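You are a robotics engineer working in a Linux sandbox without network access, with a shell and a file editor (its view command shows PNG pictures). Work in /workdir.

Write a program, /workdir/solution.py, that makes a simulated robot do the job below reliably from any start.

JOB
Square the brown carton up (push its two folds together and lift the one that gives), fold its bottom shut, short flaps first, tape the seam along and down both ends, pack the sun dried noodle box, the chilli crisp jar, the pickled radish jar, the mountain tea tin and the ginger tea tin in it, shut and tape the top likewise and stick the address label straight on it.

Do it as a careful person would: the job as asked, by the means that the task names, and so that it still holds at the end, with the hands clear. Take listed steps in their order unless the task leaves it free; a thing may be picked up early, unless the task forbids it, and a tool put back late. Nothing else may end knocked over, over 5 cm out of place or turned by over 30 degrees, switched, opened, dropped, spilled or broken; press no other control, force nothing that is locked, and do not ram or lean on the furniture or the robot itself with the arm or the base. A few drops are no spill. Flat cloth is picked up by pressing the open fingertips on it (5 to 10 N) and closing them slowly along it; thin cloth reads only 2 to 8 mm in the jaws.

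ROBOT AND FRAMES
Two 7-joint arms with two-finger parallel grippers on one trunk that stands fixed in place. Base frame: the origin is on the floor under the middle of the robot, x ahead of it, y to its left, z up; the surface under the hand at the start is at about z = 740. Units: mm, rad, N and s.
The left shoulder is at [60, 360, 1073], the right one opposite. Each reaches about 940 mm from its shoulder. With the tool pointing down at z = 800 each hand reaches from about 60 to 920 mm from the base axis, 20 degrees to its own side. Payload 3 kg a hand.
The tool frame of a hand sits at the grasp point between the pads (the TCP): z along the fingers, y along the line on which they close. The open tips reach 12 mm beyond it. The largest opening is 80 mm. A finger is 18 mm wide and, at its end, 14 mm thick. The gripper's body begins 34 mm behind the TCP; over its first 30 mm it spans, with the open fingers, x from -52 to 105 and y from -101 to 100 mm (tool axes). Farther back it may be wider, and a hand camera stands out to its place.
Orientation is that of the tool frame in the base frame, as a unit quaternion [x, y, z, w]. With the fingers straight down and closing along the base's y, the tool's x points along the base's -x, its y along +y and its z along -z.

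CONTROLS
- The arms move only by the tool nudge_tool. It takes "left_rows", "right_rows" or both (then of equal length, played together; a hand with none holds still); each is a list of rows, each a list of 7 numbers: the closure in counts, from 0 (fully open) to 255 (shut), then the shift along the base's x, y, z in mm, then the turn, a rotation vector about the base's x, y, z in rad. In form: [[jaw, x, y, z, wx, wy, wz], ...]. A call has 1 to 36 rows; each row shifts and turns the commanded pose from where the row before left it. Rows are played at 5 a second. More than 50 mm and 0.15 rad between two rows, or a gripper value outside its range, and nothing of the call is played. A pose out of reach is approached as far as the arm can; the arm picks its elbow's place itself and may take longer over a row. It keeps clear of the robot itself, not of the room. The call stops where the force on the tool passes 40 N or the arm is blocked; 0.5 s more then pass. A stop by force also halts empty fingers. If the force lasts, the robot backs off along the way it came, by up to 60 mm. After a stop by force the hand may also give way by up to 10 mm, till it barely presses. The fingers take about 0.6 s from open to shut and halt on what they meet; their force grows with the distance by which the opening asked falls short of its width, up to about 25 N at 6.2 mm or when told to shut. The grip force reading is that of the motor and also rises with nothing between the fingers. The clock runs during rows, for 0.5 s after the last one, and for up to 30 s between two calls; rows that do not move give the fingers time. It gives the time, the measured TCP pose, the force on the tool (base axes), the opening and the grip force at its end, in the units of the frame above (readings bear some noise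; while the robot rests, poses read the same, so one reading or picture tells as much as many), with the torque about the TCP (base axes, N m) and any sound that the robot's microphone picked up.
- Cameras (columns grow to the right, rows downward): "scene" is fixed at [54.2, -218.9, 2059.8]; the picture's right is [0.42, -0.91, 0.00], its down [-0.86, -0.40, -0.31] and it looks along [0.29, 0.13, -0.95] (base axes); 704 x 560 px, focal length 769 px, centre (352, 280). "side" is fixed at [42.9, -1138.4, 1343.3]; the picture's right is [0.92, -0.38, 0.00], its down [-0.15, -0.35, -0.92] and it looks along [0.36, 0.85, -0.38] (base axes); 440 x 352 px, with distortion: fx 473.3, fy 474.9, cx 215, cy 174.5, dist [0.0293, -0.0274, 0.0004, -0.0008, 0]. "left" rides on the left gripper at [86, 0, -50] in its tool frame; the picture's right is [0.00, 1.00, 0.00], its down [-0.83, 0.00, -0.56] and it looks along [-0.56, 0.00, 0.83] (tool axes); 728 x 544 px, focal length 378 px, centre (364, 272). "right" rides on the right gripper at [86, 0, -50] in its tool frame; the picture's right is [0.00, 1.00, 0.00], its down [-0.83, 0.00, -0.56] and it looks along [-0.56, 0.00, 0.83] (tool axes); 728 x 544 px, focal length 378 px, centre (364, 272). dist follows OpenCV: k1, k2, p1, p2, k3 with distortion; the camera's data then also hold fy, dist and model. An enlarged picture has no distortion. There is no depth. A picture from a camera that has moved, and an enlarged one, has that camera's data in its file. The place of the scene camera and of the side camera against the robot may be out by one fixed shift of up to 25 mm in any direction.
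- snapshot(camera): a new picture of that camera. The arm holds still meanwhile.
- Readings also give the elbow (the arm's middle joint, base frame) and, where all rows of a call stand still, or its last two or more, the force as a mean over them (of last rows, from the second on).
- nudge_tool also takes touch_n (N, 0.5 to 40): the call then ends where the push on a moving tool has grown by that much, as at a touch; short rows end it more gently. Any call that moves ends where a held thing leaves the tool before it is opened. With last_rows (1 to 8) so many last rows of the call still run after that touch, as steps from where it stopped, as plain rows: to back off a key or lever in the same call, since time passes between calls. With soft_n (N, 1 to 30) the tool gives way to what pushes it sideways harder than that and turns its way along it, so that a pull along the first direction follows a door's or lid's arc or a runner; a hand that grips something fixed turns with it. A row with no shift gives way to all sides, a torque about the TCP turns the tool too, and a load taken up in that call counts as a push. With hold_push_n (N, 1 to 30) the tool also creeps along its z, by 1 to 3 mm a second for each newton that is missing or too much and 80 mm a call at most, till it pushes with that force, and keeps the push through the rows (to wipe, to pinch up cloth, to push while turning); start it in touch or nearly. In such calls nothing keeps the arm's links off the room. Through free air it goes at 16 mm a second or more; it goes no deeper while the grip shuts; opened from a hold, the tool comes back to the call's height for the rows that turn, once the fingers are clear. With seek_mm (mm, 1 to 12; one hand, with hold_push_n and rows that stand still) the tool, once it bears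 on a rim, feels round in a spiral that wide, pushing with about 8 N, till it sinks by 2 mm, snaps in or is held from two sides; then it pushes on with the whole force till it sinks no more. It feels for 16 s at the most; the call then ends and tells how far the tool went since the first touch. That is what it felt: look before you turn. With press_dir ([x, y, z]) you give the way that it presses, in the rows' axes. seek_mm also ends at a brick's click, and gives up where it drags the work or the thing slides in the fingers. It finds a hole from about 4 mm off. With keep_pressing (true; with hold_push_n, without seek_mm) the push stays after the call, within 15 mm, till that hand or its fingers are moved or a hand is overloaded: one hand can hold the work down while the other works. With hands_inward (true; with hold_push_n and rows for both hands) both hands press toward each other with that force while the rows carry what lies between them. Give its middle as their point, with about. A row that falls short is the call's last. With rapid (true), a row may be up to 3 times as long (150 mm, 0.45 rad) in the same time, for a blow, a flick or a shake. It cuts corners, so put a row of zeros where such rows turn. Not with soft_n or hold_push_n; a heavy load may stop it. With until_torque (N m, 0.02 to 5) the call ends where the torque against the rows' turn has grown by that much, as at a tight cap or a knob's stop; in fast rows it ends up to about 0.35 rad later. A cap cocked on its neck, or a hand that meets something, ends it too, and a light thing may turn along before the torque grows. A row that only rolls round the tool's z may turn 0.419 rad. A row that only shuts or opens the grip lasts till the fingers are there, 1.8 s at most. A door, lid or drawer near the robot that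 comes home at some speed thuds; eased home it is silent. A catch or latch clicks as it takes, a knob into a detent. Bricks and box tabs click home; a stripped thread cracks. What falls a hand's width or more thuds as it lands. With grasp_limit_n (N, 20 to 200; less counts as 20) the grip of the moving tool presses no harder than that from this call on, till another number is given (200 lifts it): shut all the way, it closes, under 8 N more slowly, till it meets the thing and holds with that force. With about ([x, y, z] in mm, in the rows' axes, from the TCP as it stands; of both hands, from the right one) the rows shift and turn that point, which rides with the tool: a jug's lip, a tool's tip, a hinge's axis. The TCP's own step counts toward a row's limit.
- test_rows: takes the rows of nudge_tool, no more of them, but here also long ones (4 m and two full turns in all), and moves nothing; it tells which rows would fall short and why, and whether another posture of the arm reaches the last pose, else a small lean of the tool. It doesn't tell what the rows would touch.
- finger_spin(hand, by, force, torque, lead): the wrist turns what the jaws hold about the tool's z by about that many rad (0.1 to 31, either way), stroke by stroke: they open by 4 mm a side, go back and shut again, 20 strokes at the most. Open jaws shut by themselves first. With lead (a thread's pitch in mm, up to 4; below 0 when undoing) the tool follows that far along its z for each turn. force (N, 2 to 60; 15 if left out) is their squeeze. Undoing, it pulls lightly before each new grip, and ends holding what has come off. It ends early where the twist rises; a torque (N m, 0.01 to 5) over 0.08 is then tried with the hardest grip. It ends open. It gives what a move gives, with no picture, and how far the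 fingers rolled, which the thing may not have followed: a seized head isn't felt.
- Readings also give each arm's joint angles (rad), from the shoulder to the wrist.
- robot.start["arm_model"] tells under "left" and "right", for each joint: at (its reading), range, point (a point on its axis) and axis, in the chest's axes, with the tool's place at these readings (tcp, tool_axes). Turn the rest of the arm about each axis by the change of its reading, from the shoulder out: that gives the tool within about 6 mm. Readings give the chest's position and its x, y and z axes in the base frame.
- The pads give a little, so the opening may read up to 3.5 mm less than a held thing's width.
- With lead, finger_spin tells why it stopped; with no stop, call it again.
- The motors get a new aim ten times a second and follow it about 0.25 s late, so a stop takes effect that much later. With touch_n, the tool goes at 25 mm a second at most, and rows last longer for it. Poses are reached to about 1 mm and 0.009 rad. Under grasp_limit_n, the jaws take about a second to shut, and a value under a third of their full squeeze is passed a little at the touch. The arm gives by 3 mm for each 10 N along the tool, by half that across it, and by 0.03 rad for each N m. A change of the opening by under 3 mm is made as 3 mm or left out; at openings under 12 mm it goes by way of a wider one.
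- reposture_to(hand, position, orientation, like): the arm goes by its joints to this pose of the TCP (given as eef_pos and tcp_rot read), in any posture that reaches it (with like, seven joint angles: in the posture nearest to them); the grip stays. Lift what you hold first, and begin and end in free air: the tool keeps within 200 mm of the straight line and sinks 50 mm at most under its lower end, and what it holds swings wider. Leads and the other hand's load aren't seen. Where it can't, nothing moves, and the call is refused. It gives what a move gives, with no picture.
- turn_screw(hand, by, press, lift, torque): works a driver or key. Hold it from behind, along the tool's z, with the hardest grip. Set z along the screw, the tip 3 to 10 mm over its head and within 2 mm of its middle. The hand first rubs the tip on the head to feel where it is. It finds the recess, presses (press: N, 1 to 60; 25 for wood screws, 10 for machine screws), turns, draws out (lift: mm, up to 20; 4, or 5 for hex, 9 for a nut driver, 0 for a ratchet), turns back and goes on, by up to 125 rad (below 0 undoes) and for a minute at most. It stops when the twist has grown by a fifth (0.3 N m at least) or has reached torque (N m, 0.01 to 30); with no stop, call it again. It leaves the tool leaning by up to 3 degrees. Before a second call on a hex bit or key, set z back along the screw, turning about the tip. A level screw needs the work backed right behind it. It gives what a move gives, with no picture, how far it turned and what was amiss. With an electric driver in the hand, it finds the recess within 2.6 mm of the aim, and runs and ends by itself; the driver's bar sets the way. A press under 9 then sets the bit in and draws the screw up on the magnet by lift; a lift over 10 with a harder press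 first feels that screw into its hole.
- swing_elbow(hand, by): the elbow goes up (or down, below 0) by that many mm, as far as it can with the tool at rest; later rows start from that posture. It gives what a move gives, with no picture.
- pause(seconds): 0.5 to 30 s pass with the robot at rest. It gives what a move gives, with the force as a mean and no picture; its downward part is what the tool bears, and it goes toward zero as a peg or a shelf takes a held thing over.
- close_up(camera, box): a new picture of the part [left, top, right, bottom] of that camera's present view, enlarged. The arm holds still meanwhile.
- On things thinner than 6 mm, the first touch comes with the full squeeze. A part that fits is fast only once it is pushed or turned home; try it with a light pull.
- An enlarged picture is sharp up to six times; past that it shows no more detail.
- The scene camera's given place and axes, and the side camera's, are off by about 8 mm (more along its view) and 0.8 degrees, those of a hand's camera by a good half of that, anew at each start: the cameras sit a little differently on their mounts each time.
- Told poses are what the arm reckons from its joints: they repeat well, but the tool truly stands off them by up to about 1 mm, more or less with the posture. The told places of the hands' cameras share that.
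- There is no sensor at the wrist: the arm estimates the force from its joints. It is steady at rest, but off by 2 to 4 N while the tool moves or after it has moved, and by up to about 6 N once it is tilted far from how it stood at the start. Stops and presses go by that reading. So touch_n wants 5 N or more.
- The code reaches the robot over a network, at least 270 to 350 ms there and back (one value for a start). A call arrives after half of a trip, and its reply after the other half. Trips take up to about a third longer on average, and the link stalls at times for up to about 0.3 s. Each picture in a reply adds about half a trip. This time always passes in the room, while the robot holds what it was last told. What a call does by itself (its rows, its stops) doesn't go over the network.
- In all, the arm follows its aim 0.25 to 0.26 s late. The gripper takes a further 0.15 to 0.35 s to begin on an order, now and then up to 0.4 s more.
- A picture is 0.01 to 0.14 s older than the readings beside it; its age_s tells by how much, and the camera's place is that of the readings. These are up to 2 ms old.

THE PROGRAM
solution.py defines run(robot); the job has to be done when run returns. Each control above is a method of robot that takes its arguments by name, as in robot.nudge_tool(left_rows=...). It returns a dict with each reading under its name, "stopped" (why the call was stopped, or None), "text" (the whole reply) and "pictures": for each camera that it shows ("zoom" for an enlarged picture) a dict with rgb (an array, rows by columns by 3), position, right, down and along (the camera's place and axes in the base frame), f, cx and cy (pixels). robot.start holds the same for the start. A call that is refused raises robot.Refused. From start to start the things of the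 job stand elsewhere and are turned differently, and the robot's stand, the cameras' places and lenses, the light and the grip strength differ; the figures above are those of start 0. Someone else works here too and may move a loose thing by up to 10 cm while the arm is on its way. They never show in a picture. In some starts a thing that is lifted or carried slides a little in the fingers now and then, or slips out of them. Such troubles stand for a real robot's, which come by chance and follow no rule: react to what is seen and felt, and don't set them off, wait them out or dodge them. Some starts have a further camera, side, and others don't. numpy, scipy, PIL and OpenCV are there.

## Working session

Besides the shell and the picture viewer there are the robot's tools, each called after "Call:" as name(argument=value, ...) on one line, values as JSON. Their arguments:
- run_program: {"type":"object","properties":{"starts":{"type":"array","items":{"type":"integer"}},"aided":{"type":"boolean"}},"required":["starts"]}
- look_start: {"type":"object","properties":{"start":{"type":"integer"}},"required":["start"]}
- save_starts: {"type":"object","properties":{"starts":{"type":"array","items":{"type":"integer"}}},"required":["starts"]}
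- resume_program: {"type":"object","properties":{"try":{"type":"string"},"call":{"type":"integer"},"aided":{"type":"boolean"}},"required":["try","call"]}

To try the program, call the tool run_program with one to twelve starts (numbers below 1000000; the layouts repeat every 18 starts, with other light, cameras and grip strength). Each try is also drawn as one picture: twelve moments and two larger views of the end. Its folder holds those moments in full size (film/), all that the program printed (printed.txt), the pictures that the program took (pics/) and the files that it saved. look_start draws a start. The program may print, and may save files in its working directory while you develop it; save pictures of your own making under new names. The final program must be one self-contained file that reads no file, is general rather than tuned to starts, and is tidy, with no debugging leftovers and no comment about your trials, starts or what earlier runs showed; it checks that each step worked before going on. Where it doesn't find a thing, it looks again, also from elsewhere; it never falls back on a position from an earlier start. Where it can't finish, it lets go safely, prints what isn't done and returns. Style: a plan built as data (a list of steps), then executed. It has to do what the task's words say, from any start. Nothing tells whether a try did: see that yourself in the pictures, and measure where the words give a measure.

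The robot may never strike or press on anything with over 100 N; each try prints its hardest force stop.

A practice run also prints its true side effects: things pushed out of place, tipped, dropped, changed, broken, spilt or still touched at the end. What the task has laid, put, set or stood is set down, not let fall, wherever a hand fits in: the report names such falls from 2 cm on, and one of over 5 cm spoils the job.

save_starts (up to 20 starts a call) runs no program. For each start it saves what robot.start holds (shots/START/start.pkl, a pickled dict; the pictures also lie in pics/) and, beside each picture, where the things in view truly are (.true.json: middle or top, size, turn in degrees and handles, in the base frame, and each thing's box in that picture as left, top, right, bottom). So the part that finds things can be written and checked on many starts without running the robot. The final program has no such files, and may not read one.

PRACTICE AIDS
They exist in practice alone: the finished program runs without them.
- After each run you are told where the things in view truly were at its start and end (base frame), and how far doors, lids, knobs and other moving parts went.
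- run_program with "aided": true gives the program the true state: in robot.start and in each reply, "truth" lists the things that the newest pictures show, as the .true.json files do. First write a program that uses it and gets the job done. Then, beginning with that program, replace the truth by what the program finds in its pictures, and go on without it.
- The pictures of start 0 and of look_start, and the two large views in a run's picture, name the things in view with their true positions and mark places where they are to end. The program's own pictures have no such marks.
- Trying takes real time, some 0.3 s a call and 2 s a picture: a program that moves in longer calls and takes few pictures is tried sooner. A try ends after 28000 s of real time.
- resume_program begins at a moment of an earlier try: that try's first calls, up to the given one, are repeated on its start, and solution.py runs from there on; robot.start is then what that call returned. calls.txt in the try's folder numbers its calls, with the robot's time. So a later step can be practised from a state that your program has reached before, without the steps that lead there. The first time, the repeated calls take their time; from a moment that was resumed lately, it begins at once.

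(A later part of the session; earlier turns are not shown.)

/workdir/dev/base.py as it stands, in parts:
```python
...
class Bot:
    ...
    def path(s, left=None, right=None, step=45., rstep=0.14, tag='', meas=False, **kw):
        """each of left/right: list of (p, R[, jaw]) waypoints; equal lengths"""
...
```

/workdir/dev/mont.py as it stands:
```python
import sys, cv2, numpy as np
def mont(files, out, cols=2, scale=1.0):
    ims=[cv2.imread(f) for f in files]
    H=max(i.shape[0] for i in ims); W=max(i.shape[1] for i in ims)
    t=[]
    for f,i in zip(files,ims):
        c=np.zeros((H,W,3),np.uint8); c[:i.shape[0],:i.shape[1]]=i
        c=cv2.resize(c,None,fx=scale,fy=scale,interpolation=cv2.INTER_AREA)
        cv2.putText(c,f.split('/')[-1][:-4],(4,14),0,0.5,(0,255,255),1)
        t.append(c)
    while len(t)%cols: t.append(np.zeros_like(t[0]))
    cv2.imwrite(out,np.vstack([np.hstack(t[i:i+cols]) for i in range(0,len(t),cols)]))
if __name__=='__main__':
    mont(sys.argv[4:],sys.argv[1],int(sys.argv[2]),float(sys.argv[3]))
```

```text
truly, at the start (base frame, mm): sun dried noodle box middle [630.0, -60.0, 760.0], turned -90.0 degrees; brown carton inside top [428.0, -128.0, 813.0], turned -70.0 degrees; chilli crisp jar middle [330.0, 44.0, 772.0], turned 72.0 degrees; pickled radish jar middle [370.0, 162.0, 772.0], turned 112.0 degrees; mountain tea tin middle [488.0, 137.0, 774.0], turned -91.0 degrees; ginger tea tin middle [418.0, 45.0, 774.0], turned -45.0 degrees; address label middle [619.0, 108.0, 815.0], turned -92.0 degrees; label feeder middle [652.0, 106.0, 777.0], turned -92.0 degrees; carton leaflet middle [774.0, -200.0, 873.0], turned -90.0 degrees; brown carton back top flap middle [594.0, -216.0, 751.0], turned to 0.0 degrees (shut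 90.0, open 0.0); brown carton back wall middle [516.0, -245.0, 751.0], turned to 178.0 degrees (shut 90.0, open 0.0); red tape gun middle [469.0, -430.0, 769.0], turned 8.0 degrees; brown carton right bottom flap middle [451.0, -300.0, 744.0], turned to -0.0 degrees (shut 90.0, open 0.0); brown carton back bottom flap middle [437.0, -273.0, 751.0], turned to 0.0 degrees (shut 90.0, open 0.0); brown carton front top flap middle [546.0, -84.0, 742.0], turned to 0.0 degrees (shut 90.0, open 0.0); brown carton left top flap middle [532.0, -57.0, 748.0], turned to 0.0 degrees (shut 90.0, open 0.0)
truly, at the end (base frame, mm): brown carton middle [496.0, -197.0, 790.0], turned -92.0 degrees; sun dried noodle box middle [425.0, -190.0, 763.0], turned -3.0 degrees; brown carton inside top [424.0, -194.0, 748.0], turned -92.0 degrees; chilli crisp jar middle [455.0, -242.0, 779.0], turned 129.0 degrees; pickled radish jar middle [390.0, -240.0, 779.0], turned 109.0 degrees; mountain tea tin middle [460.0, -147.0, 781.0], turned -3.0 degrees; ginger tea tin middle [396.0, -142.0, 781.0], turned -94.0 degrees; address label middle [461.0, -194.0, 840.0], turned 178.0 degrees
truly, parts that move: brown carton back top flap turns from 90 (shut) to 0 (open) degrees: 0 at the start, -129 to 90.3 on the way, 90.2 at the end; brown carton back wall turns from 90 (shut) to 0 (open) degrees: 178 at the start, 45.1 to 178 on the way, 89.5 at the end; brown carton right bottom flap turns from 90 (shut) to 0 (open) degrees: -0 at the start, -0 to 112.3 on the way, 89.7 at the end; brown carton back bottom flap turns from 90 (shut) to 0 (open) degrees: 0 at the start, -1.9 to 90.2 on the way, 90 at the end; brown carton front top flap turns from 90 (shut) to 0 (open) degrees: 0 at the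 start, -130.2 to 90.3 on the way, 90.2 at the end; brown carton left top flap turns from 90 (shut) to 0 (open) degrees: 0 at the start, -147.8 to 103.7 on the way, 89.9 at the end; brown carton left bottom flap turns from 90 (shut) to 0 (open) degrees: 0 at the start, 0 to 112 on the way, 89.7 at the end; brown carton front bottom flap turns from 90 (shut) to 0 (open) degrees: 0 at the start, -0.8 to 90.3 on the way, 90 at the end
could not square the carton up: stopped in row 14 (right hand): the force on the tool passed its limit at 40 N (the readings are from after the stop); the commanded pose is now the measured one

start 187: the program ran to its end; ended at 1984 s after 875 calls; force stops 0; side effects: none; picture: runs/125_start187/film.png
truly, at the start (base frame, mm): brown carton middle [445.0, -65.0, 742.0], turned -99.0 degrees; sun dried noodle box middle [677.0, -15.0, 760.0], turned -88.0 degrees; brown carton inside top [404.0, -59.0, 813.0], turned -99.0 degrees; chilli crisp jar middle [351.0, 136.0, 772.0], turned -46.0 degrees; pickled radish jar middle [465.0, 120.0, 772.0], turned 9.0 degrees; mountain tea tin middle [454.0, 197.0, 774.0], turned -118.0 degrees; ginger tea tin middle [541.0, 117.0, 774.0], turned -58.0 degrees; address label middle [612.0, 131.0, 815.0], turned -92.0 degrees; label feeder middle [645.0, 130.0, 777.0], turned -92.0 degrees; brown carton left wall middle [450.0, -35.0, 748.0], turned to 2.0 degrees (shut 90.0, open 0.0); brown carton back top flap middle [506.0, -217.0, 751.0], turned to 0.0 degrees (shut 90.0, open 0.0); brown carton left bottom flap middle [371.0, -23.0, 748.0], turned to 0.0 degrees (shut 90.0, open 0.0); brown carton left top flap middle [529.0, -48.0, 748.0], turned to 0.0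 degrees (shut 90.0, open 0.0); brown carton front top flap middle [528.0, -78.0, 742.0], turned to 0.0 degrees (shut 90.0, open 0.0); brown carton back wall middle [423.0, -203.0, 751.0], turned to 178.0 degrees (shut 90.0, open 0.0); carton leaflet middle [815.0, -158.0, 873.0], turned -90.0 degrees
truly, at the end (base frame, mm): brown carton middle [492.0, -219.0, 790.0], turned -98.0 degrees; sun dried noodle box middle [423.0, -207.0, 764.0], turned -9.0 degrees; brown carton inside top [421.0, -210.0, 748.0], turned -98.0 degrees; chilli crisp jar middle [448.0, -262.0, 779.0], turned 127.0 degrees; pickled radish jar middle [382.0, -251.0, 779.0], turned -28.0 degrees; mountain tea tin middle [459.0, -166.0, 781.0], turned -98.0 degrees; ginger tea tin middle [555.0, 138.0, 774.0], turned -72.0 degrees; address label middle [612.0, 131.0, 815.0], turned -92.0 degrees; brown carton right top flap middle [402.0, -344.0, 844.0], turned to -73.7 degrees (shut 90.0, open 0.0)
truly, parts that move: brown carton left wall turns from 90 (shut) to 0 (open) degrees: 2 at the start, 2 to 135 on the way, 90.4 at the end; brown carton back top flap turns from 90 (shut) to 0 (open) degrees: 0 at the start, -128.9 to 1.3 on the way, -67.2 at the end; brown carton left bottom flap turns from 90 (shut) to 0 (open) degrees: 0 at the start, 0 to 112.3 on the way, 89.8 at the end; brown carton left top flap turns from 90 (shut) to 0 (open) degrees: 0 at the start, -140.3 to 0 on the way, -73.7 at the end; brown carton front top flap turns from 90 (shut) to 0 (open) degrees: 0 at the start, -130.1 to 1.5 on the way, -67.6 at the end; brown carton back wall turns from 90 (shut) to 0 (open) degrees: 178 at the start, 45 to 178 on the way, 89.6 at the end; brown carton front bottom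 flap turns from 90 (shut) to 0 (open) degrees: 0 at the start, 0 to 90.3 on the way, 90.1 at the end; brown carton back bottom flap turns from 90 (shut) to 0 (open) degrees: 0 at the start, -1.6 to 90.3 on the way, 90.1 at the end
could not put the goods aside: the jaws do not hold what they should
could not tape the bottom: stopped in row 8 (right hand): the held thing left the tool; the commanded pose is now the measured one
could not pack the ginger tin: stopped in row 5 (left hand): the held thing left the tool; the commanded pose is now the measured one
could not pack the ginger tin: stopped in row 4 (left hand): the held thing left the tool; the commanded pose is now the measured one
could not pack the ginger tin: the ginger tin is not to be seen
could not pack the ginger tin: the ginger tin is not to be seen
not done: pack the ginger tin; fold the short top flaps; raise the long top flaps; fold the long top flaps; tape the top; peel the label off; stick it on the lid; press it down; take the hands away

start 188: the program ran to its end; ended at 2194 s after 938 calls; force stops 0; side effects: none; picture: runs/125_start188/film.png
truly, at the start (base frame, mm): brown carton middle [466.0, -103.0, 742.0], turned -94.0 degrees; sun dried noodle box middle [680.0, -60.0, 760.0], turned -90.0 degrees; brown carton inside top [424.0, -100.0, 813.0], turned -94.0 degrees; chilli crisp jar middle [358.0, 48.0, 772.0], turned -55.0 degrees; pickled radish jar middle [435.0, 47.0, 772.0], turned -86.0 degrees; mountain tea tin middle [383.0, 152.0, 774.0], turned -170.0 degrees; ginger tea tin middle [469.0, 133.0, 774.0], turned -137.0 degrees; address label middle [625.0, 102.0, 815.0], turned -93.0 degrees; brown carton back top flap middle [540.0,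 -248.0, 751.0], turned to 0.0 degrees (shut 90.0, open 0.0); brown carton right top flap middle [534.0, -278.0, 744.0], turned to -0.0 degrees (shut 90.0, open 0.0); brown carton front top flap middle [549.0, -108.0, 742.0], turned to 0.0 degrees (shut 90.0, open 0.0); brown carton back wall middle [456.0, -242.0, 751.0], turned to 178.0 degrees (shut 90.0, open 0.0); brown carton left top flap middle [548.0, -78.0, 748.0], turned to 0.0 degrees (shut 90.0, open 0.0); brown carton right wall middle [454.0, -272.0, 744.0], turned to 2.0 degrees (shut 90.0, open 0.0); brown carton left wall middle [468.0, -72.0, 748.0], turned to 2.0 degrees (shut 90.0, open 0.0); carton leaflet middle [824.0, -200.0, 873.0], turned -90.0 degrees
truly, at the end (base frame, mm): brown carton middle [490.0, -204.0, 790.0], turned -92.0 degrees; sun dried noodle box middle [418.0, -198.0, 763.0], turned 177.0 degrees; brown carton inside top [418.0, -201.0, 748.0], turned -92.0 degrees; chilli crisp jar middle [446.0, -248.0, 779.0], turned -119.0 degrees; pickled radish jar middle [384.0, -245.0, 779.0], turned -60.0 degrees; mountain tea tin middle [454.0, -154.0, 781.0], turned 176.0 degrees; ginger tea tin middle [391.0, -148.0, 781.0], turned -94.0 degrees; address label middle [452.0, -201.0, 840.0], turned 178.0 degrees
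truly, parts that move: brown carton back top flap turns from 90 (shut) to 0 (open) degrees: 0 at the start, -130.5 to 90.4 on the way, 90.2 at the end; brown carton right top flap turns from 90 (shut) to 0 (open) degrees: -0 at the start, -139 to 103.4 on the way, 89.9 at the end; brown carton front top flap turns from 90 (shut) to 0 (open) degrees: 0 at the start, -127.9 to 90.3 on the way, 90.2 at the end; brown carton back wall turns from 90 (shut) to 0 (open) degrees: 178 at the start, 45.1 to 178 on the way, 87.5 at the end; brown carton left top flap turns from 90 (shut) to 0 (open) degrees: 0 at the start, -142.3 to 102.8 on the way, 89.9 at the end; brown carton right wall turns from 90 (shut) to 0 (open) degrees: 2 at the start, 2 to 134.9 on the way, 92.5 at the end; brown carton left wall turns from 90 (shut) to 0 (open) degrees: 2 at the start, 2 to 134.9 on the way, 92.5 at the end; brown carton back bottom flap turns from 90 (shut) to 0 (open) degrees: 0 at the start, -1.6 to 90.3 on the way, 90 at the end
could not put the goods aside: the jaws do not hold what they should
could not put the noodle box aside: stopped in row 5 (right hand): the held thing left the tool; the commanded pose is now the measured one

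start 189: the program ran to its end; ended at 2076 s after 876 calls; force stops 0; side effects: none; picture: runs/125_start189/film.png
truly, at the start (base frame, mm): brown carton middle [490.0, -132.0, 742.0], turned -86.0 degrees; sun dried noodle box middle [683.0, -73.0, 760.0], turned -94.0 degrees; brown carton inside top [448.0, -135.0, 813.0], turned -86.0 degrees; chilli crisp jar middle [424.0, 101.0, 772.0], turned 54.0 degrees; pickled radish jar middle [342.0, 143.0, 772.0], turned -86.0 degrees; mountain tea tin middle [522.0, 133.0, 774.0], turned 115.0 degrees; ginger tea tin middle [531.0, 22.0, 774.0], turned -75.0 degrees; address label middle [625.0, 107.0, 815.0], turned -87.0 degrees; brown carton back top flap middle [582.0, -266.0, 751.0], turned to 0.0 degrees (shut 90.0, open 0.0); carton leaflet middle [824.0, -200.0, 873.0], turned -90.0 degrees; brown carton back wall middle [499.0, -272.0, 751.0], turned to 178.0 degrees (shut 90.0, open 0.0); red tape gun middle [549.0, -430.0, 769.0], turned -8.0 degrees; brown carton front top flap middle [574.0, -127.0, 742.0], turned to 0.0 degrees (shut 90.0, open 0.0); brown carton left top flap middle [568.0, -97.0, 748.0], turned to 0.0 degrees (shut 90.0, open 0.0); brown carton back bottom flap middle [415.0, -277.0, 751.0], turned to 0.0 degrees (shut 90.0, open 0.0); brown carton left wall middle [488.0, -102.0, 748.0], turned to 2.0 degrees (shut 90.0, open 0.0)
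truly, at the end (base frame, mm): brown carton middle [488.0, -190.0, 790.0], turned -89.0 degrees; sun dried noodle box middle [417.0, -187.0, 763.0], turned 0.0 degrees; brown carton inside top [417.0, -191.0, 748.0], turned -89.0 degrees; chilli crisp jar middle [449.0, -238.0, 779.0], turned 114.0 degrees; pickled radish jar middle [385.0, -238.0, 779.0], turned -55.0 degrees; mountain tea tin middle [447.0, -142.0, 781.0], turned 91.0 degrees; ginger tea tin middle [383.0, -141.0, 781.0], turned -89.0 degrees; address label middle [450.0, -188.0, 840.0], turned -179.0 degrees
truly, parts that move: brown carton back top flap turns from 90 (shut) to 0 (open) degrees: 0 at the start, -133.5 to 90.4 on the way, 90.2 at the end; brown carton back wall turns from 90 (shut) to 0 (open) degrees: 178 at the start, 45.1 to 178 on the way, 87.9 at the end; brown carton front top flap turns from 90 (shut) to 0 (open) degrees: 0 at the start, -126.7 to 90.3 on the way, 90.2 at the end; brown carton left top flap turns from 90 (shut) to 0 (open) degrees: 0 at the start, -142.2 to 104 on the way, 89.9 at the end; brown carton back bottom flap turns from 90 (shut) to 0 (open) degrees: 0 at the start, -1.7 to 90.4 on the way, 90 at the end; brown carton left wall turns from 90 (shut) to 0 (open) degrees: 2 at the start, 2 to 134.9 on the way, 92.1 at the end; brown carton left bottom flap turns from 90 (shut) to 0 (open) degrees: 0 at the start, 0 to 112.3 on the way, 89.7 at the end; brown carton front bottom flap turns from 90 (shut) to 0 (open) degrees: 0 at the start, -0.9 to 90.3 on the way, 90 at the end

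start 190: the program ran to its end; ended at 2133 s after 899 calls; force stops 0; side effects: none; picture: runs/125_start190/film.png
truly, at the start (base frame, mm): brown carton middle [428.0, -130.0, 742.0], turned -75.0 degrees; sun dried noodle box middle [474.0, 44.0, 760.0], turned -170.0 degrees; brown carton inside top [387.0, -141.0, 813.0], turned -75.0 degrees; chilli crisp jar middle [392.0, 132.0, 772.0], turned -90.0 degrees; pickled radish jar middle [486.0, 147.0, 772.0], turned 126.0 degrees; mountain tea tin middle [313.0, 157.0, 774.0], turned -40.0 degrees; ginger tea tin middle [338.0, 54.0, 774.0], turned -98.0 degrees; address label middle [604.0, 124.0, 815.0], turned -91.0 degrees; brown carton back top flap middle [545.0, -243.0, 751.0], turned to 0.0 degrees (shut 90.0, open 0.0); brown carton back wall middle [464.0, -265.0, 751.0], turned to 178.0 degrees (shut 90.0, open 0.0); brown carton right wall middle [472.0, -294.0, 744.0], turned to 2.0 degrees (shut 90.0, open 0.0); brown carton back bottom flap middle [383.0, -287.0, 751.0], turned to 0.0 degrees (shut 90.0, open 0.0); brown carton right bottom flap middle [395.0, -315.0, 744.0], turned to -0.0 degrees (shut 90.0, open 0.0); carton leaflet middle [751.0, -220.0, 873.0], turned -88.0 degrees; brown carton front top flap middle [509.0, -108.0, 742.0], turned to 0.0 degrees (shut 90.0, open 0.0); red tape gun middle [476.0, -439.0, 769.0], turned -1.0 degrees
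truly, at the end (base frame, mm): brown carton middle [493.0, -211.0, 790.0], turned -90.0 degrees; sun dried noodle box middle [422.0, -207.0, 763.0], turned -1.0 degrees; brown carton inside top [422.0, -211.0, 748.0], turned -90.0 degrees; chilli crisp jar middle [453.0, -257.0, 779.0], turned 148.0 degrees; pickled radish jar middle [388.0, -258.0, 779.0], turned 124.0 degrees; mountain tea tin middle [455.0, -162.0, 781.0], turned -1.0 degrees; ginger tea tin middle [392.0, -160.0, 781.0], turned 0.0 degrees; address label middle [457.0, -211.0, 840.0], turned 180.0 degrees; brown carton right top flap middle [422.0, -275.0, 834.0], turned to 89.9 degrees (shut 90.0, open 0.0)
truly, parts that move: brown carton back top flap turns from 90 (shut) to 0 (open) degrees: 0 at the start, -128.2 to 90.4 on the way, 90.2 at the end; brown carton back wall turns from 90 (shut) to 0 (open) degrees: 178 at the start, 45 to 178 on the way, 88.9 at the end; brown carton right wall turns from 90 (shut) to 0 (open) degrees: 2 at the start, 2 to 135 on the way, 91.1 at the end; brown carton back bottom flap turns from 90 (shut) to 0 (open) degrees: 0 at the start, -2 to 90.3 on the way, 90 at the end; brown carton right bottom flap turns from 90 (shut) to 0 (open) degrees: -0 at the start, -0 to 113.6 on the way, 89.7 at the end; brown carton front top flap turns from 90 (shut) to 0 (open) degrees: 0 at the start, -129.8 to 90.3 on the way, 90.2 at the end; brown carton left bottom flap turns from 90 (shut) to 0 (open) degrees: 0 at the start, 0 to 111.6 on the way, 89.7 at the end; brown carton front bottom flap turns from 90 (shut) to 0 (open) degrees: 0 at the start, -0.1 to 90.3 on the way, 90 at the end

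start 191: the program ran to its end; ended at 2203 s after 951 calls; force stops 0; side effects: none; picture: runs/125_start191/film.png
truly, at the start (base frame, mm): brown carton middle [378.0, -52.0, 742.0], turned -90.0 degrees; sun dried noodle box middle [630.0, -44.0, 760.0], turned -90.0 degrees; brown carton inside top [336.0, -52.0, 813.0], turned -90.0 degrees; chilli crisp jar middle [311.0, 208.0, 772.0], turned -33.0 degrees; pickled radish jar middle [332.0, 111.0, 772.0], turned 99.0 degrees; mountain tea tin middle [460.0, 185.0, 774.0], turned -88.0 degrees; ginger tea tin middle [518.0, 116.0, 774.0], turned -79.0 degrees; address label middle [625.0, 143.0, 815.0], turned -86.0 degrees; carton leaflet middle [774.0, -150.0, 873.0], turned -90.0 degrees; label feeder middle [658.0, 145.0, 777.0], turned -86.0 degrees; red tape gun middle [500.0, -369.0, 769.0], turned 7.0 degrees; brown carton back top flap middle [462.0, -192.0, 751.0], turned to 0.0 degrees (shut 90.0, open 0.0); brown carton right top flap middle [458.0, -222.0, 744.0], turned to -0.0 degrees (shut 90.0, open 0.0); brown carton left top flap middle [457.0, -22.0, 748.0], turned to 0.0 degrees (shut 90.0, open 0.0); brown carton back wall middle [378.0, -192.0, 751.0], turned to 178.0 degrees (shut 90.0, open 0.0); brown carton left wall middle [378.0, -22.0, 748.0], turned to 2.0 degrees (shut 90.0, open 0.0)
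truly, at the end (base frame, mm): brown carton middle [446.0, -204.0, 790.0], turned -105.0 degrees; sun dried noodle box middle [378.0, -185.0, 763.0], turned 165.0 degrees; brown carton inside top [376.0, -185.0, 748.0], turned -105.0 degrees; chilli crisp jar middle [397.0, -241.0, 779.0], turned 103.0 degrees; pickled radish jar middle [332.0, -225.0, 779.0], turned 113.0 degrees; mountain tea tin middle [421.0, -148.0, 781.0], turned -105.0 degrees; ginger tea tin middle [358.0, -130.0, 781.0], turned -105.0 degrees; address label middle [410.0, -198.0, 840.0], turned -15.0 degrees
truly, parts that move: brown carton back top flap turns from 90 (shut) to 0 (open) degrees: 0 at the start, -130.2 to 90.3 on the way, 90.2 at the end; brown carton right top flap turns from 90 (shut) to 0 (open) degrees: -0 at the start, -140.8 to 103.2 on the way, 89.9 at the end; brown carton left top flap turns from 90 (shut) to 0 (open) degrees: 0 at the start, -140.4 to 102.8 on the way, 89.9 at the end; brown carton back wall turns from 90 (shut) to 0 (open) degrees: 178 at the start, 45.2 to 178 on the way, 90 at the end; brown carton left wall turns from 90 (shut) to 0 (open) degrees: 2 at the start, 2 to 134.8 on the way, 90 at the end; brown carton front top flap turns from 90 (shut) to 0 (open) degrees: 0 at the start, -129.9 to 90.3 on the way, 90.2 at the end; brown carton right wall turns from 90 (shut) to 0 (open) degrees: 2 at the start, 2 to 134.8 on the way, 90 at the end; brown carton back bottom flap turns from 90 (shut) to 0 (open) degrees: 0 at the start, -1.7 to 90.3 on the way, 90 at the end
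could not pack the chilli jar: stopped in row 5 (right hand): the held thing left the tool; the commanded pose is now the measured one
```

```bash
cd /workdir; for s in 182 185; do echo == $s; ls runs/125_start$s; tail -62 runs/125_start$s/calls.txt | cut -c1-170; ls runs/125_start$s/pics | grep png | tail -16 | tr '\n' ' '; done; cat dev/pic.py
```

```text
== 182
calls.txt
film
film.png
pics
printed.txt
solution.py
529 1220.6 s nudge_tool
530 1220.9 s snapshot
531 1225.9 s reposture_to
532 1229.0 s reposture_to
533 1230.8 s reposture_to
534 1231.8 s nudge_tool
535 1233.8 s nudge_tool
536 1234.1 s snapshot
537 1236.6 s nudge_tool
538 1238.4 s reposture_to
539 1239.5 s nudge_tool
540 1239.8 s snapshot
541 1241.5 s nudge_tool
542 1243.9 s reposture_to
543 1245.5 s reposture_to
544 1248.0 s reposture_to
545 1249.5 s reposture_to
546 1250.5 s nudge_tool
547 1250.8 s snapshot
548 1254.5 s nudge_tool
549 1257.2 s reposture_to
550 1258.5 s reposture_to
551 1260.9 s reposture_to
552 1262.9 s reposture_to
553 1263.9 s nudge_tool
554 1265.9 s nudge_tool
555 1266.2 s snapshot
556 1268.1 s nudge_tool
557 1270.7 s nudge_tool
558 1273.0 s nudge_tool
559 1275.4 s reposture_to
560 1277.5 s reposture_to
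561 1280.7 s reposture_to
562 1282.3 s reposture_to
563 1284.6 s nudge_tool
564 1284.9 s snapshot
565 1288.5 s reposture_to
566 1289.8 s reposture_to
567 1291.6 s reposture_to
568 1292.5 s nudge_tool
569 1292.9 s snapshot
570 1297.9 s reposture_to
571 1301.0 s reposture_to
572 1302.7 s reposture_to
573 1304.5 s nudge_tool
574 1304.8 s snapshot
575 1307.6 s reposture_to
576 1309.0 s reposture_to
577 1310.7 s reposture_to
578 1311.7 s nudge_tool
579 1312.0 s snapshot
580 1331.5 s reposture_to
581 1334.7 s reposture_to
582 1336.2 s reposture_to
583 1337.9 s nudge_tool
584 1338.2 s snapshot
585 1341.8 s reposture_to
586 1343.2 s reposture_to
587 1344.8 s reposture_to
588 1345.9 s nudge_tool
589 1346.2 s snapshot
590 1362.0 s reposture_to
513_left.png 518_right.png 536_left.png 541_right.png 580_left.png 586_right.png 592_left.png 596_left.png 603_right.png 611_left.png 621_left.png 626_right.png 631_left.png 636_right.png 641_left.png 647_right.png == 185
calls.txt
film
film.png
pics
printed.txt
solution.py
631 1430.3 s nudge_tool
632 1430.7 s snapshot
633 1433.5 s reposture_to
634 1435.6 s reposture_to
635 1437.9 s reposture_to
636 1439.1 s nudge_tool
637 1439.5 s snapshot
638 1446.2 s reposture_to
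639 1448.2 s reposture_to
640 1451.1 s reposture_to
641 1452.7 s reposture_to
642 1453.7 s nudge_tool
643 1455.7 s nudge_tool
644 1456.1 s snapshot
645 1458.2 s nudge_tool
646 1460.8 s nudge_tool
647 1463.6 s nudge_tool
648 1465.8 s reposture_to
649 1467.3 s reposture_to
650 1470.5 s reposture_to
651 1471.9 s reposture_to
652 1473.5 s nudge_tool
653 1473.8 s snapshot
654 1477.3 s reposture_to
655 1478.5 s reposture_to
656 1480.7 s reposture_to
657 1482.8 s reposture_to
658 1483.8 s nudge_tool
659 1484.3 s snapshot
660 1490.8 s reposture_to
661 1492.8 s reposture_to
662 1495.7 s reposture_to
663 1497.2 s reposture_to
664 1498.3 s nudge_tool
665 1500.1 s nudge_tool
666 1500.5 s snapshot
667 1502.5 s nudge_tool
668 1505.2 s nudge_tool
669 1507.3 s nudge_tool
670 1509.7 s reposture_to
671 1512.0 s reposture_to
672 1515.1 s reposture_to
673 1516.5 s reposture_to
674 1518.0 s nudge_tool
675 1518.4 s snapshot
676 1521.1 s reposture_to
677 1522.5 s reposture_to
678 1524.9 s reposture_to
679 1525.9 s nudge_tool
680 1526.2 s snapshot
681 1533.0 s reposture_to
682 1534.9 s reposture_to
683 1537.2 s reposture_to
684 1538.8 s reposture_to
685 1539.8 s nudge_tool
686 1541.8 s nudge_tool
687 1542.2 s snapshot
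688 1544.2 s nudge_tool
689 1546.9 s nudge_tool
690 1548.9 s nudge_tool
691 1551.9 s reposture_to
692 1553.6 s reposture_to
616_left.png 635_left.png 641_right.png 648_right.png 670_left.png 675_right.png 682_left.png 691_left.png 696_right.png 703_left.png 713_left.png 719_right.png 726_left.png 735_left.png 740_right.png 748_left.png """pic(run, start, call): the picture file of a call;  CLI: pic.py COLS SCALE run:start:call ..."""
import glob, sys, os
def pic(run, start, call):
    d = f'/workdir/runs/{run}_start{start}'
    calls = [int(l.split()[0]) for l in open(d + '/calls.txt') if l.split()[-1] in ('snapshot', 'close_up')]
    files = [f for f in sorted(glob.glob(d + '/pics/*.png'), key=lambda f: int(os.path.basename(f).split('_')[0])) if not os.path.basename(f).startswith('000')]
    calls = calls[len(calls) - len(files):]
    return files[calls.index(call)]
if __name__ == '__main__':
    sys.path.insert(0, '/workdir/dev'); from mont import mont
    mont([pic(a, b, int(c)) for a, b, c in (s.split(':') for s in sys.argv[3:])], '/workdir/pics/m1.png', int(sys.argv[1]), float(sys.argv[2]))
```

```bash
cd /workdir; python3 dev/pic.py 3 0.7 125:182:530 125:182:536 125:182:540 125:182:547 125:182:555 125:182:564 125:185:644 125:185:666 125:185:687
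```

```text
(no output)
```

View /workdir/pics/m1.png

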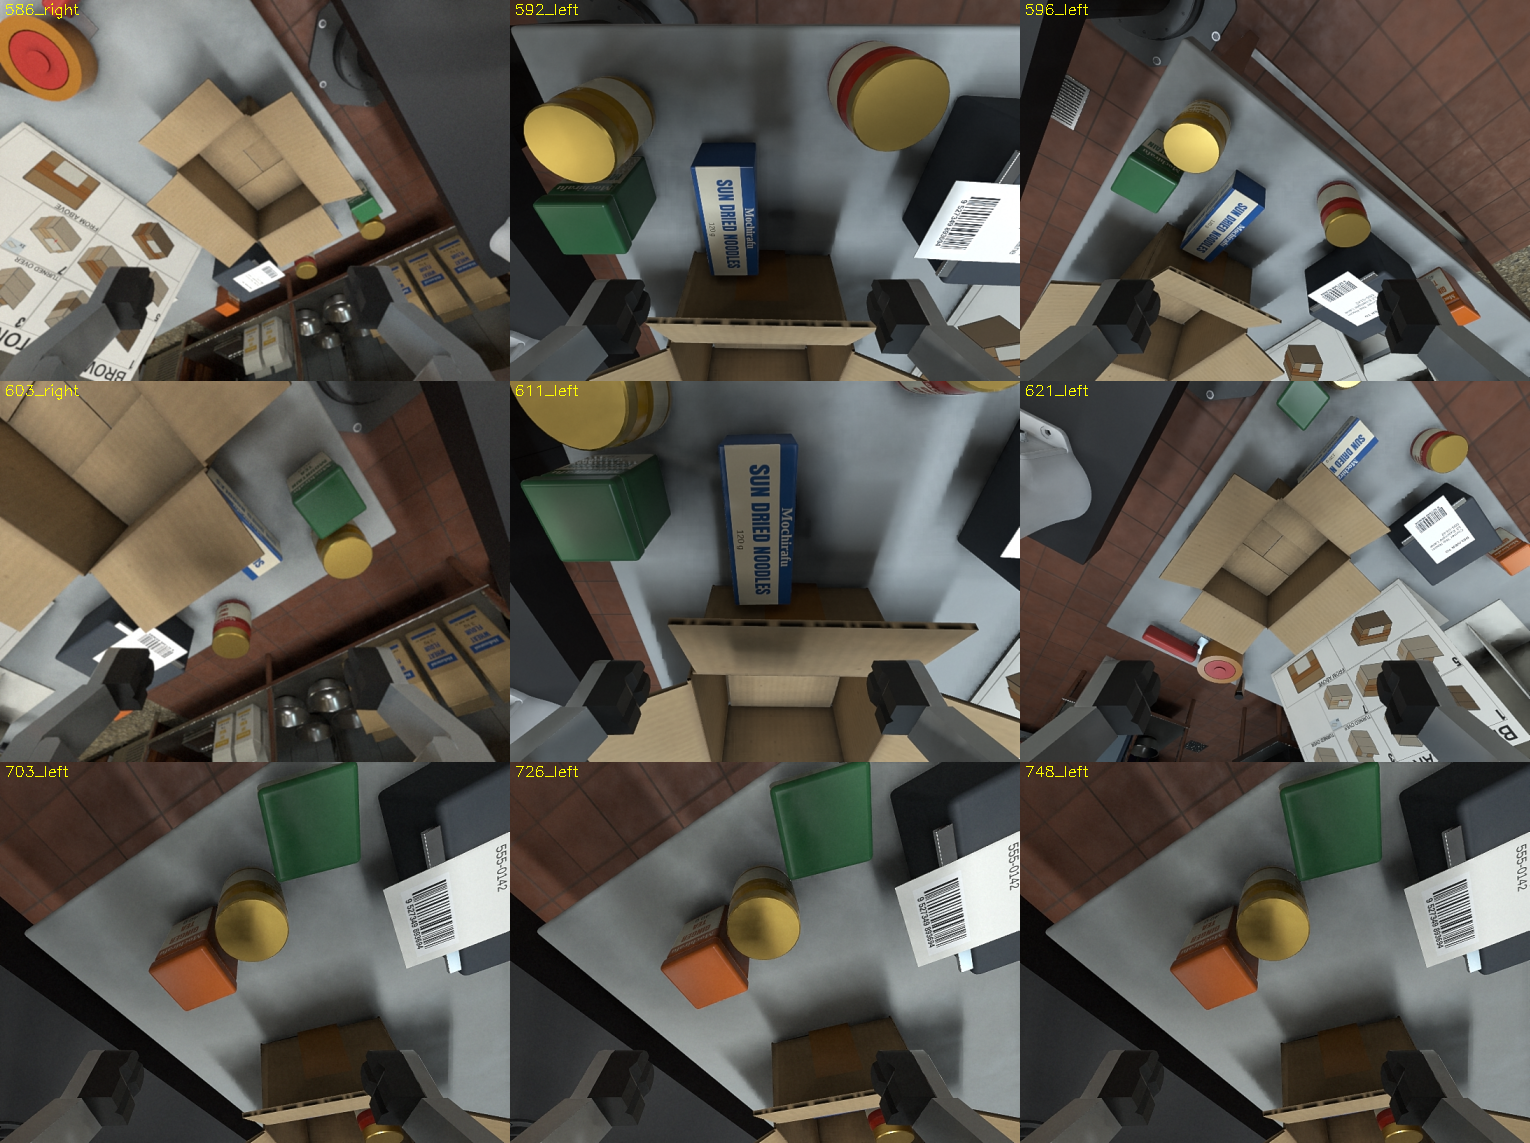

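```bash
cd /workdir; grep -n "^def pick" -A48 src/e_carton.py; grep -n "^def take_gun" -B12 -A30 src/e_carton.py
```

```text
281:def pick(hand, grasp, width):
282-    return [go(hand, (shift(z=110) @ grasp, 80)), go(hand, (shift(z=55) @ grasp, width + 13), step=30),
283-            go(hand, grasp, step=10, guard=10), go(hand, (grasp, 0), squeeze=GENTLE, width=(width - 7, width + 4))]
284-
285-
286-def set_down(hand, release, width, height, aside=(0, 0)):
287-    """The thing comes down `aside` of its place at first, to pass its neighbour."""
288-    entry, held = shift(*aside, 32) @ release, (width - 7, width + 4)
289-    return [go(hand, raised(entry, height), step=20, width=held), go(hand, entry, shift(z=16) @ release, step=5, guard=14, width=held),
290-            go(hand, shift(z=-1) @ release, step=2, touch=8), go(hand, (release, width + 5), stay=True),
291-            go(hand, shift(z=60) @ release, step=10, squeeze=FIRM), go(hand, (shift(z=130) @ release, 80))]
292-
293-
294-def transfer(hand, grasp, width, out, height, spin, release, aside):
295-    """Picks up a thing of that width, draws it `out`, carries it with the TCP at that height, turning it by `spin`,
296-    and sets it down."""
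297-    free = shift(*out, 3) @ grasp
298-    halfway = shift(*(release - free)[:2, 3] / 2) @ free @ turn(Z, -spin / 2)
299-    return from_above(pick(hand, grasp, width) + [go(hand, free, step=4)]
300-                      + [go(hand, raised(pose, height), step=20) for pose in (free, halfway)]
301-                      + set_down(hand, release, width, height, aside))
302-
303-
304-# ---------------------------------------------------------------- moves on the label. Its frame has x along it, toward
305-# the feeder; the fingers pinch the near end and point along the label, sloping down by `pitch`
306-
307-def label_pinch(along, height, pitch, camera):
308-    c, s = cos_sin(pitch)
309-    return touch((along, 0, height), axes(vec(c, 0, -s), camera * Y), (0, 0, 12))
310-
311-
312-def peel_label(label, hand, camera):
313-    def pinch(back=0, up=0):
314-        return label @ label_pinch(-39 - back, 74 + up, 37, camera)
315-
316-    return from_above([go(hand, (pinch(55, 90), 80)), go(hand, (pinch(40), 36), step=20), go(hand, pinch(), step=5, guard=10),
317-                       go(hand, (pinch(), 0)), go(hand, pinch(-36, 70), step=3), go(hand, pinch(-20, 130), step=10)])
318-
319-
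320-LABEL_BODY = np.array(beads((0, 0, 45), (0, 0, 75), 32, 2))
321-
322-
323-def lay_label(place, hand, camera):
324-    """The free end meets the lid first and the rest bends down after it; the other hand holds it as the fingers slide off."""
325-    def pinch(height, back=0):
326-        return label_pinch(50 - math.sqrt(86 ** 2 - min(height, 66) ** 2) - back, height, 45, camera)
327-
328-    def press(height):
329-        return touch((30 + max(0, height - 10), 0, height), turn(Y, 28) @ axes(-Z, X), (8, 0, 12))
211-
212-
213-def holder_pose(along, height, aside=0):
214-    """One open finger on each long flap; as `aside` goes to 1 the hand turns and leans toward the robot."""
215-    return shift(0, -along, LID + height) @ turn(Z, 40 * aside) @ turn(X, -25 * aside) @ ACROSS @ shift(-8, 0, -12)
216-
217-
218-def gun_grasp(gun, lean, above=0):
219-    """`gun` has its origin under the roll's middle and its x toward the roller."""
220-    return gun @ shift(-GRASP, -27.3, 29 + above) @ DOWN @ turn(Y, -lean)
221-
222-
223:def take_gun(gun, lean):
224-    grasp = gun_grasp(gun, lean)
225-    return from_above([go('right', (gun_grasp(gun, lean, 150), 80)),
226-                       go('right', (gun_grasp(gun, lean, 55), 50)), go('right', grasp, step=15, guard=12),
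227-                       go('right', (grasp, 0), squeeze=GENTLE, width=HANDLE),
228-                       go('right', gun_grasp(gun, lean, 100), step=10, wait=1.5, width=HANDLE)])
229-
230-
231-def put_gun(gun, lean):
232-    """The sagging roller end meets the table first; the gun then levels itself in the jaws as they go down."""
233-    grasp = gun_grasp(gun, lean, 0.5)
234-    return from_above([go('right', gun_grasp(gun, lean, 110), step=20), *[go('right', grasp, step=5, touch=16)] * 2,
235-                       go('right', (grasp, 50), stay=True), go('right', gun_grasp(gun, lean, 70), step=15)])
236-
237-
238-def hold_lid(carton):
239-    """The left hand presses both long flaps shut and leans out of the gun's way."""
240-    return placed(carton, [
241-        go('left', (holder_pose(62, 150), 80)), go('left', holder_pose(62, 70)),
242-        go('left', holder_pose(62, 40), (holder_pose(62, 25), 64), (holder_pose(62, 8), 50), step=5, guard=20),
243-        go('left', *[holder_pose(62, 5 - 6 * s, s) for s in (0, 0.25, 0.5, 0.75, 1)], step=8),
244-        go('left', holder_pose(62, -5, 1), step=8)])
245-
246-
247-def lay_tape(carton, first, last):
248-    """Up one end, along the seam and down the other end, with the handle at slopes from `first` to `last`."""
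249-    def gun(*points, step=4, **options):
250-        return go('right', *[gun_pose(*point) for point in points], step=step, **options)
251-
252-    def cut(closer, **options):
253-        return gun((108 - closer, 10, last), (112 - closer, 10, 40), (112 - closer, 10, 54), step=8, **options)
```

```bash
cd /workdir; for s in 183 187; do grep snapshot runs/125_start$s/calls.txt | tail -32 | awk '{printf "%s ",$1}'; echo; done; cat > /tmp/m.py <<'EOF'
import sys,glob,os; sys.path.insert(0,'/workdir/dev')
from mont import mont
def pics(s): return sorted(glob.glob(f'/workdir/runs/125_start{s}/pics/*.png'), key=lambda f:int(os.path.basename(f).split('_')[0]))
a=pics(183); b=pics(187)
mont([a[-8],a[-6],a[-5],a[-1]]+b[-26:-10],'/workdir/pics/m1.png',4,0.6)
EOF
python3 /tmp/m.py
```

```text
140 157 161 179 184 200 205 221 226 232 240 247 252 270 275 281 300 343 348 366 371 394 399 438 443 449 462 467 472 477 482 487 
629 651 656 662 679 684 690 708 713 719 733 738 744 750 767 772 780 786 792 798 804 810 816 823 828 836 842 848 854 860 866 872 
```

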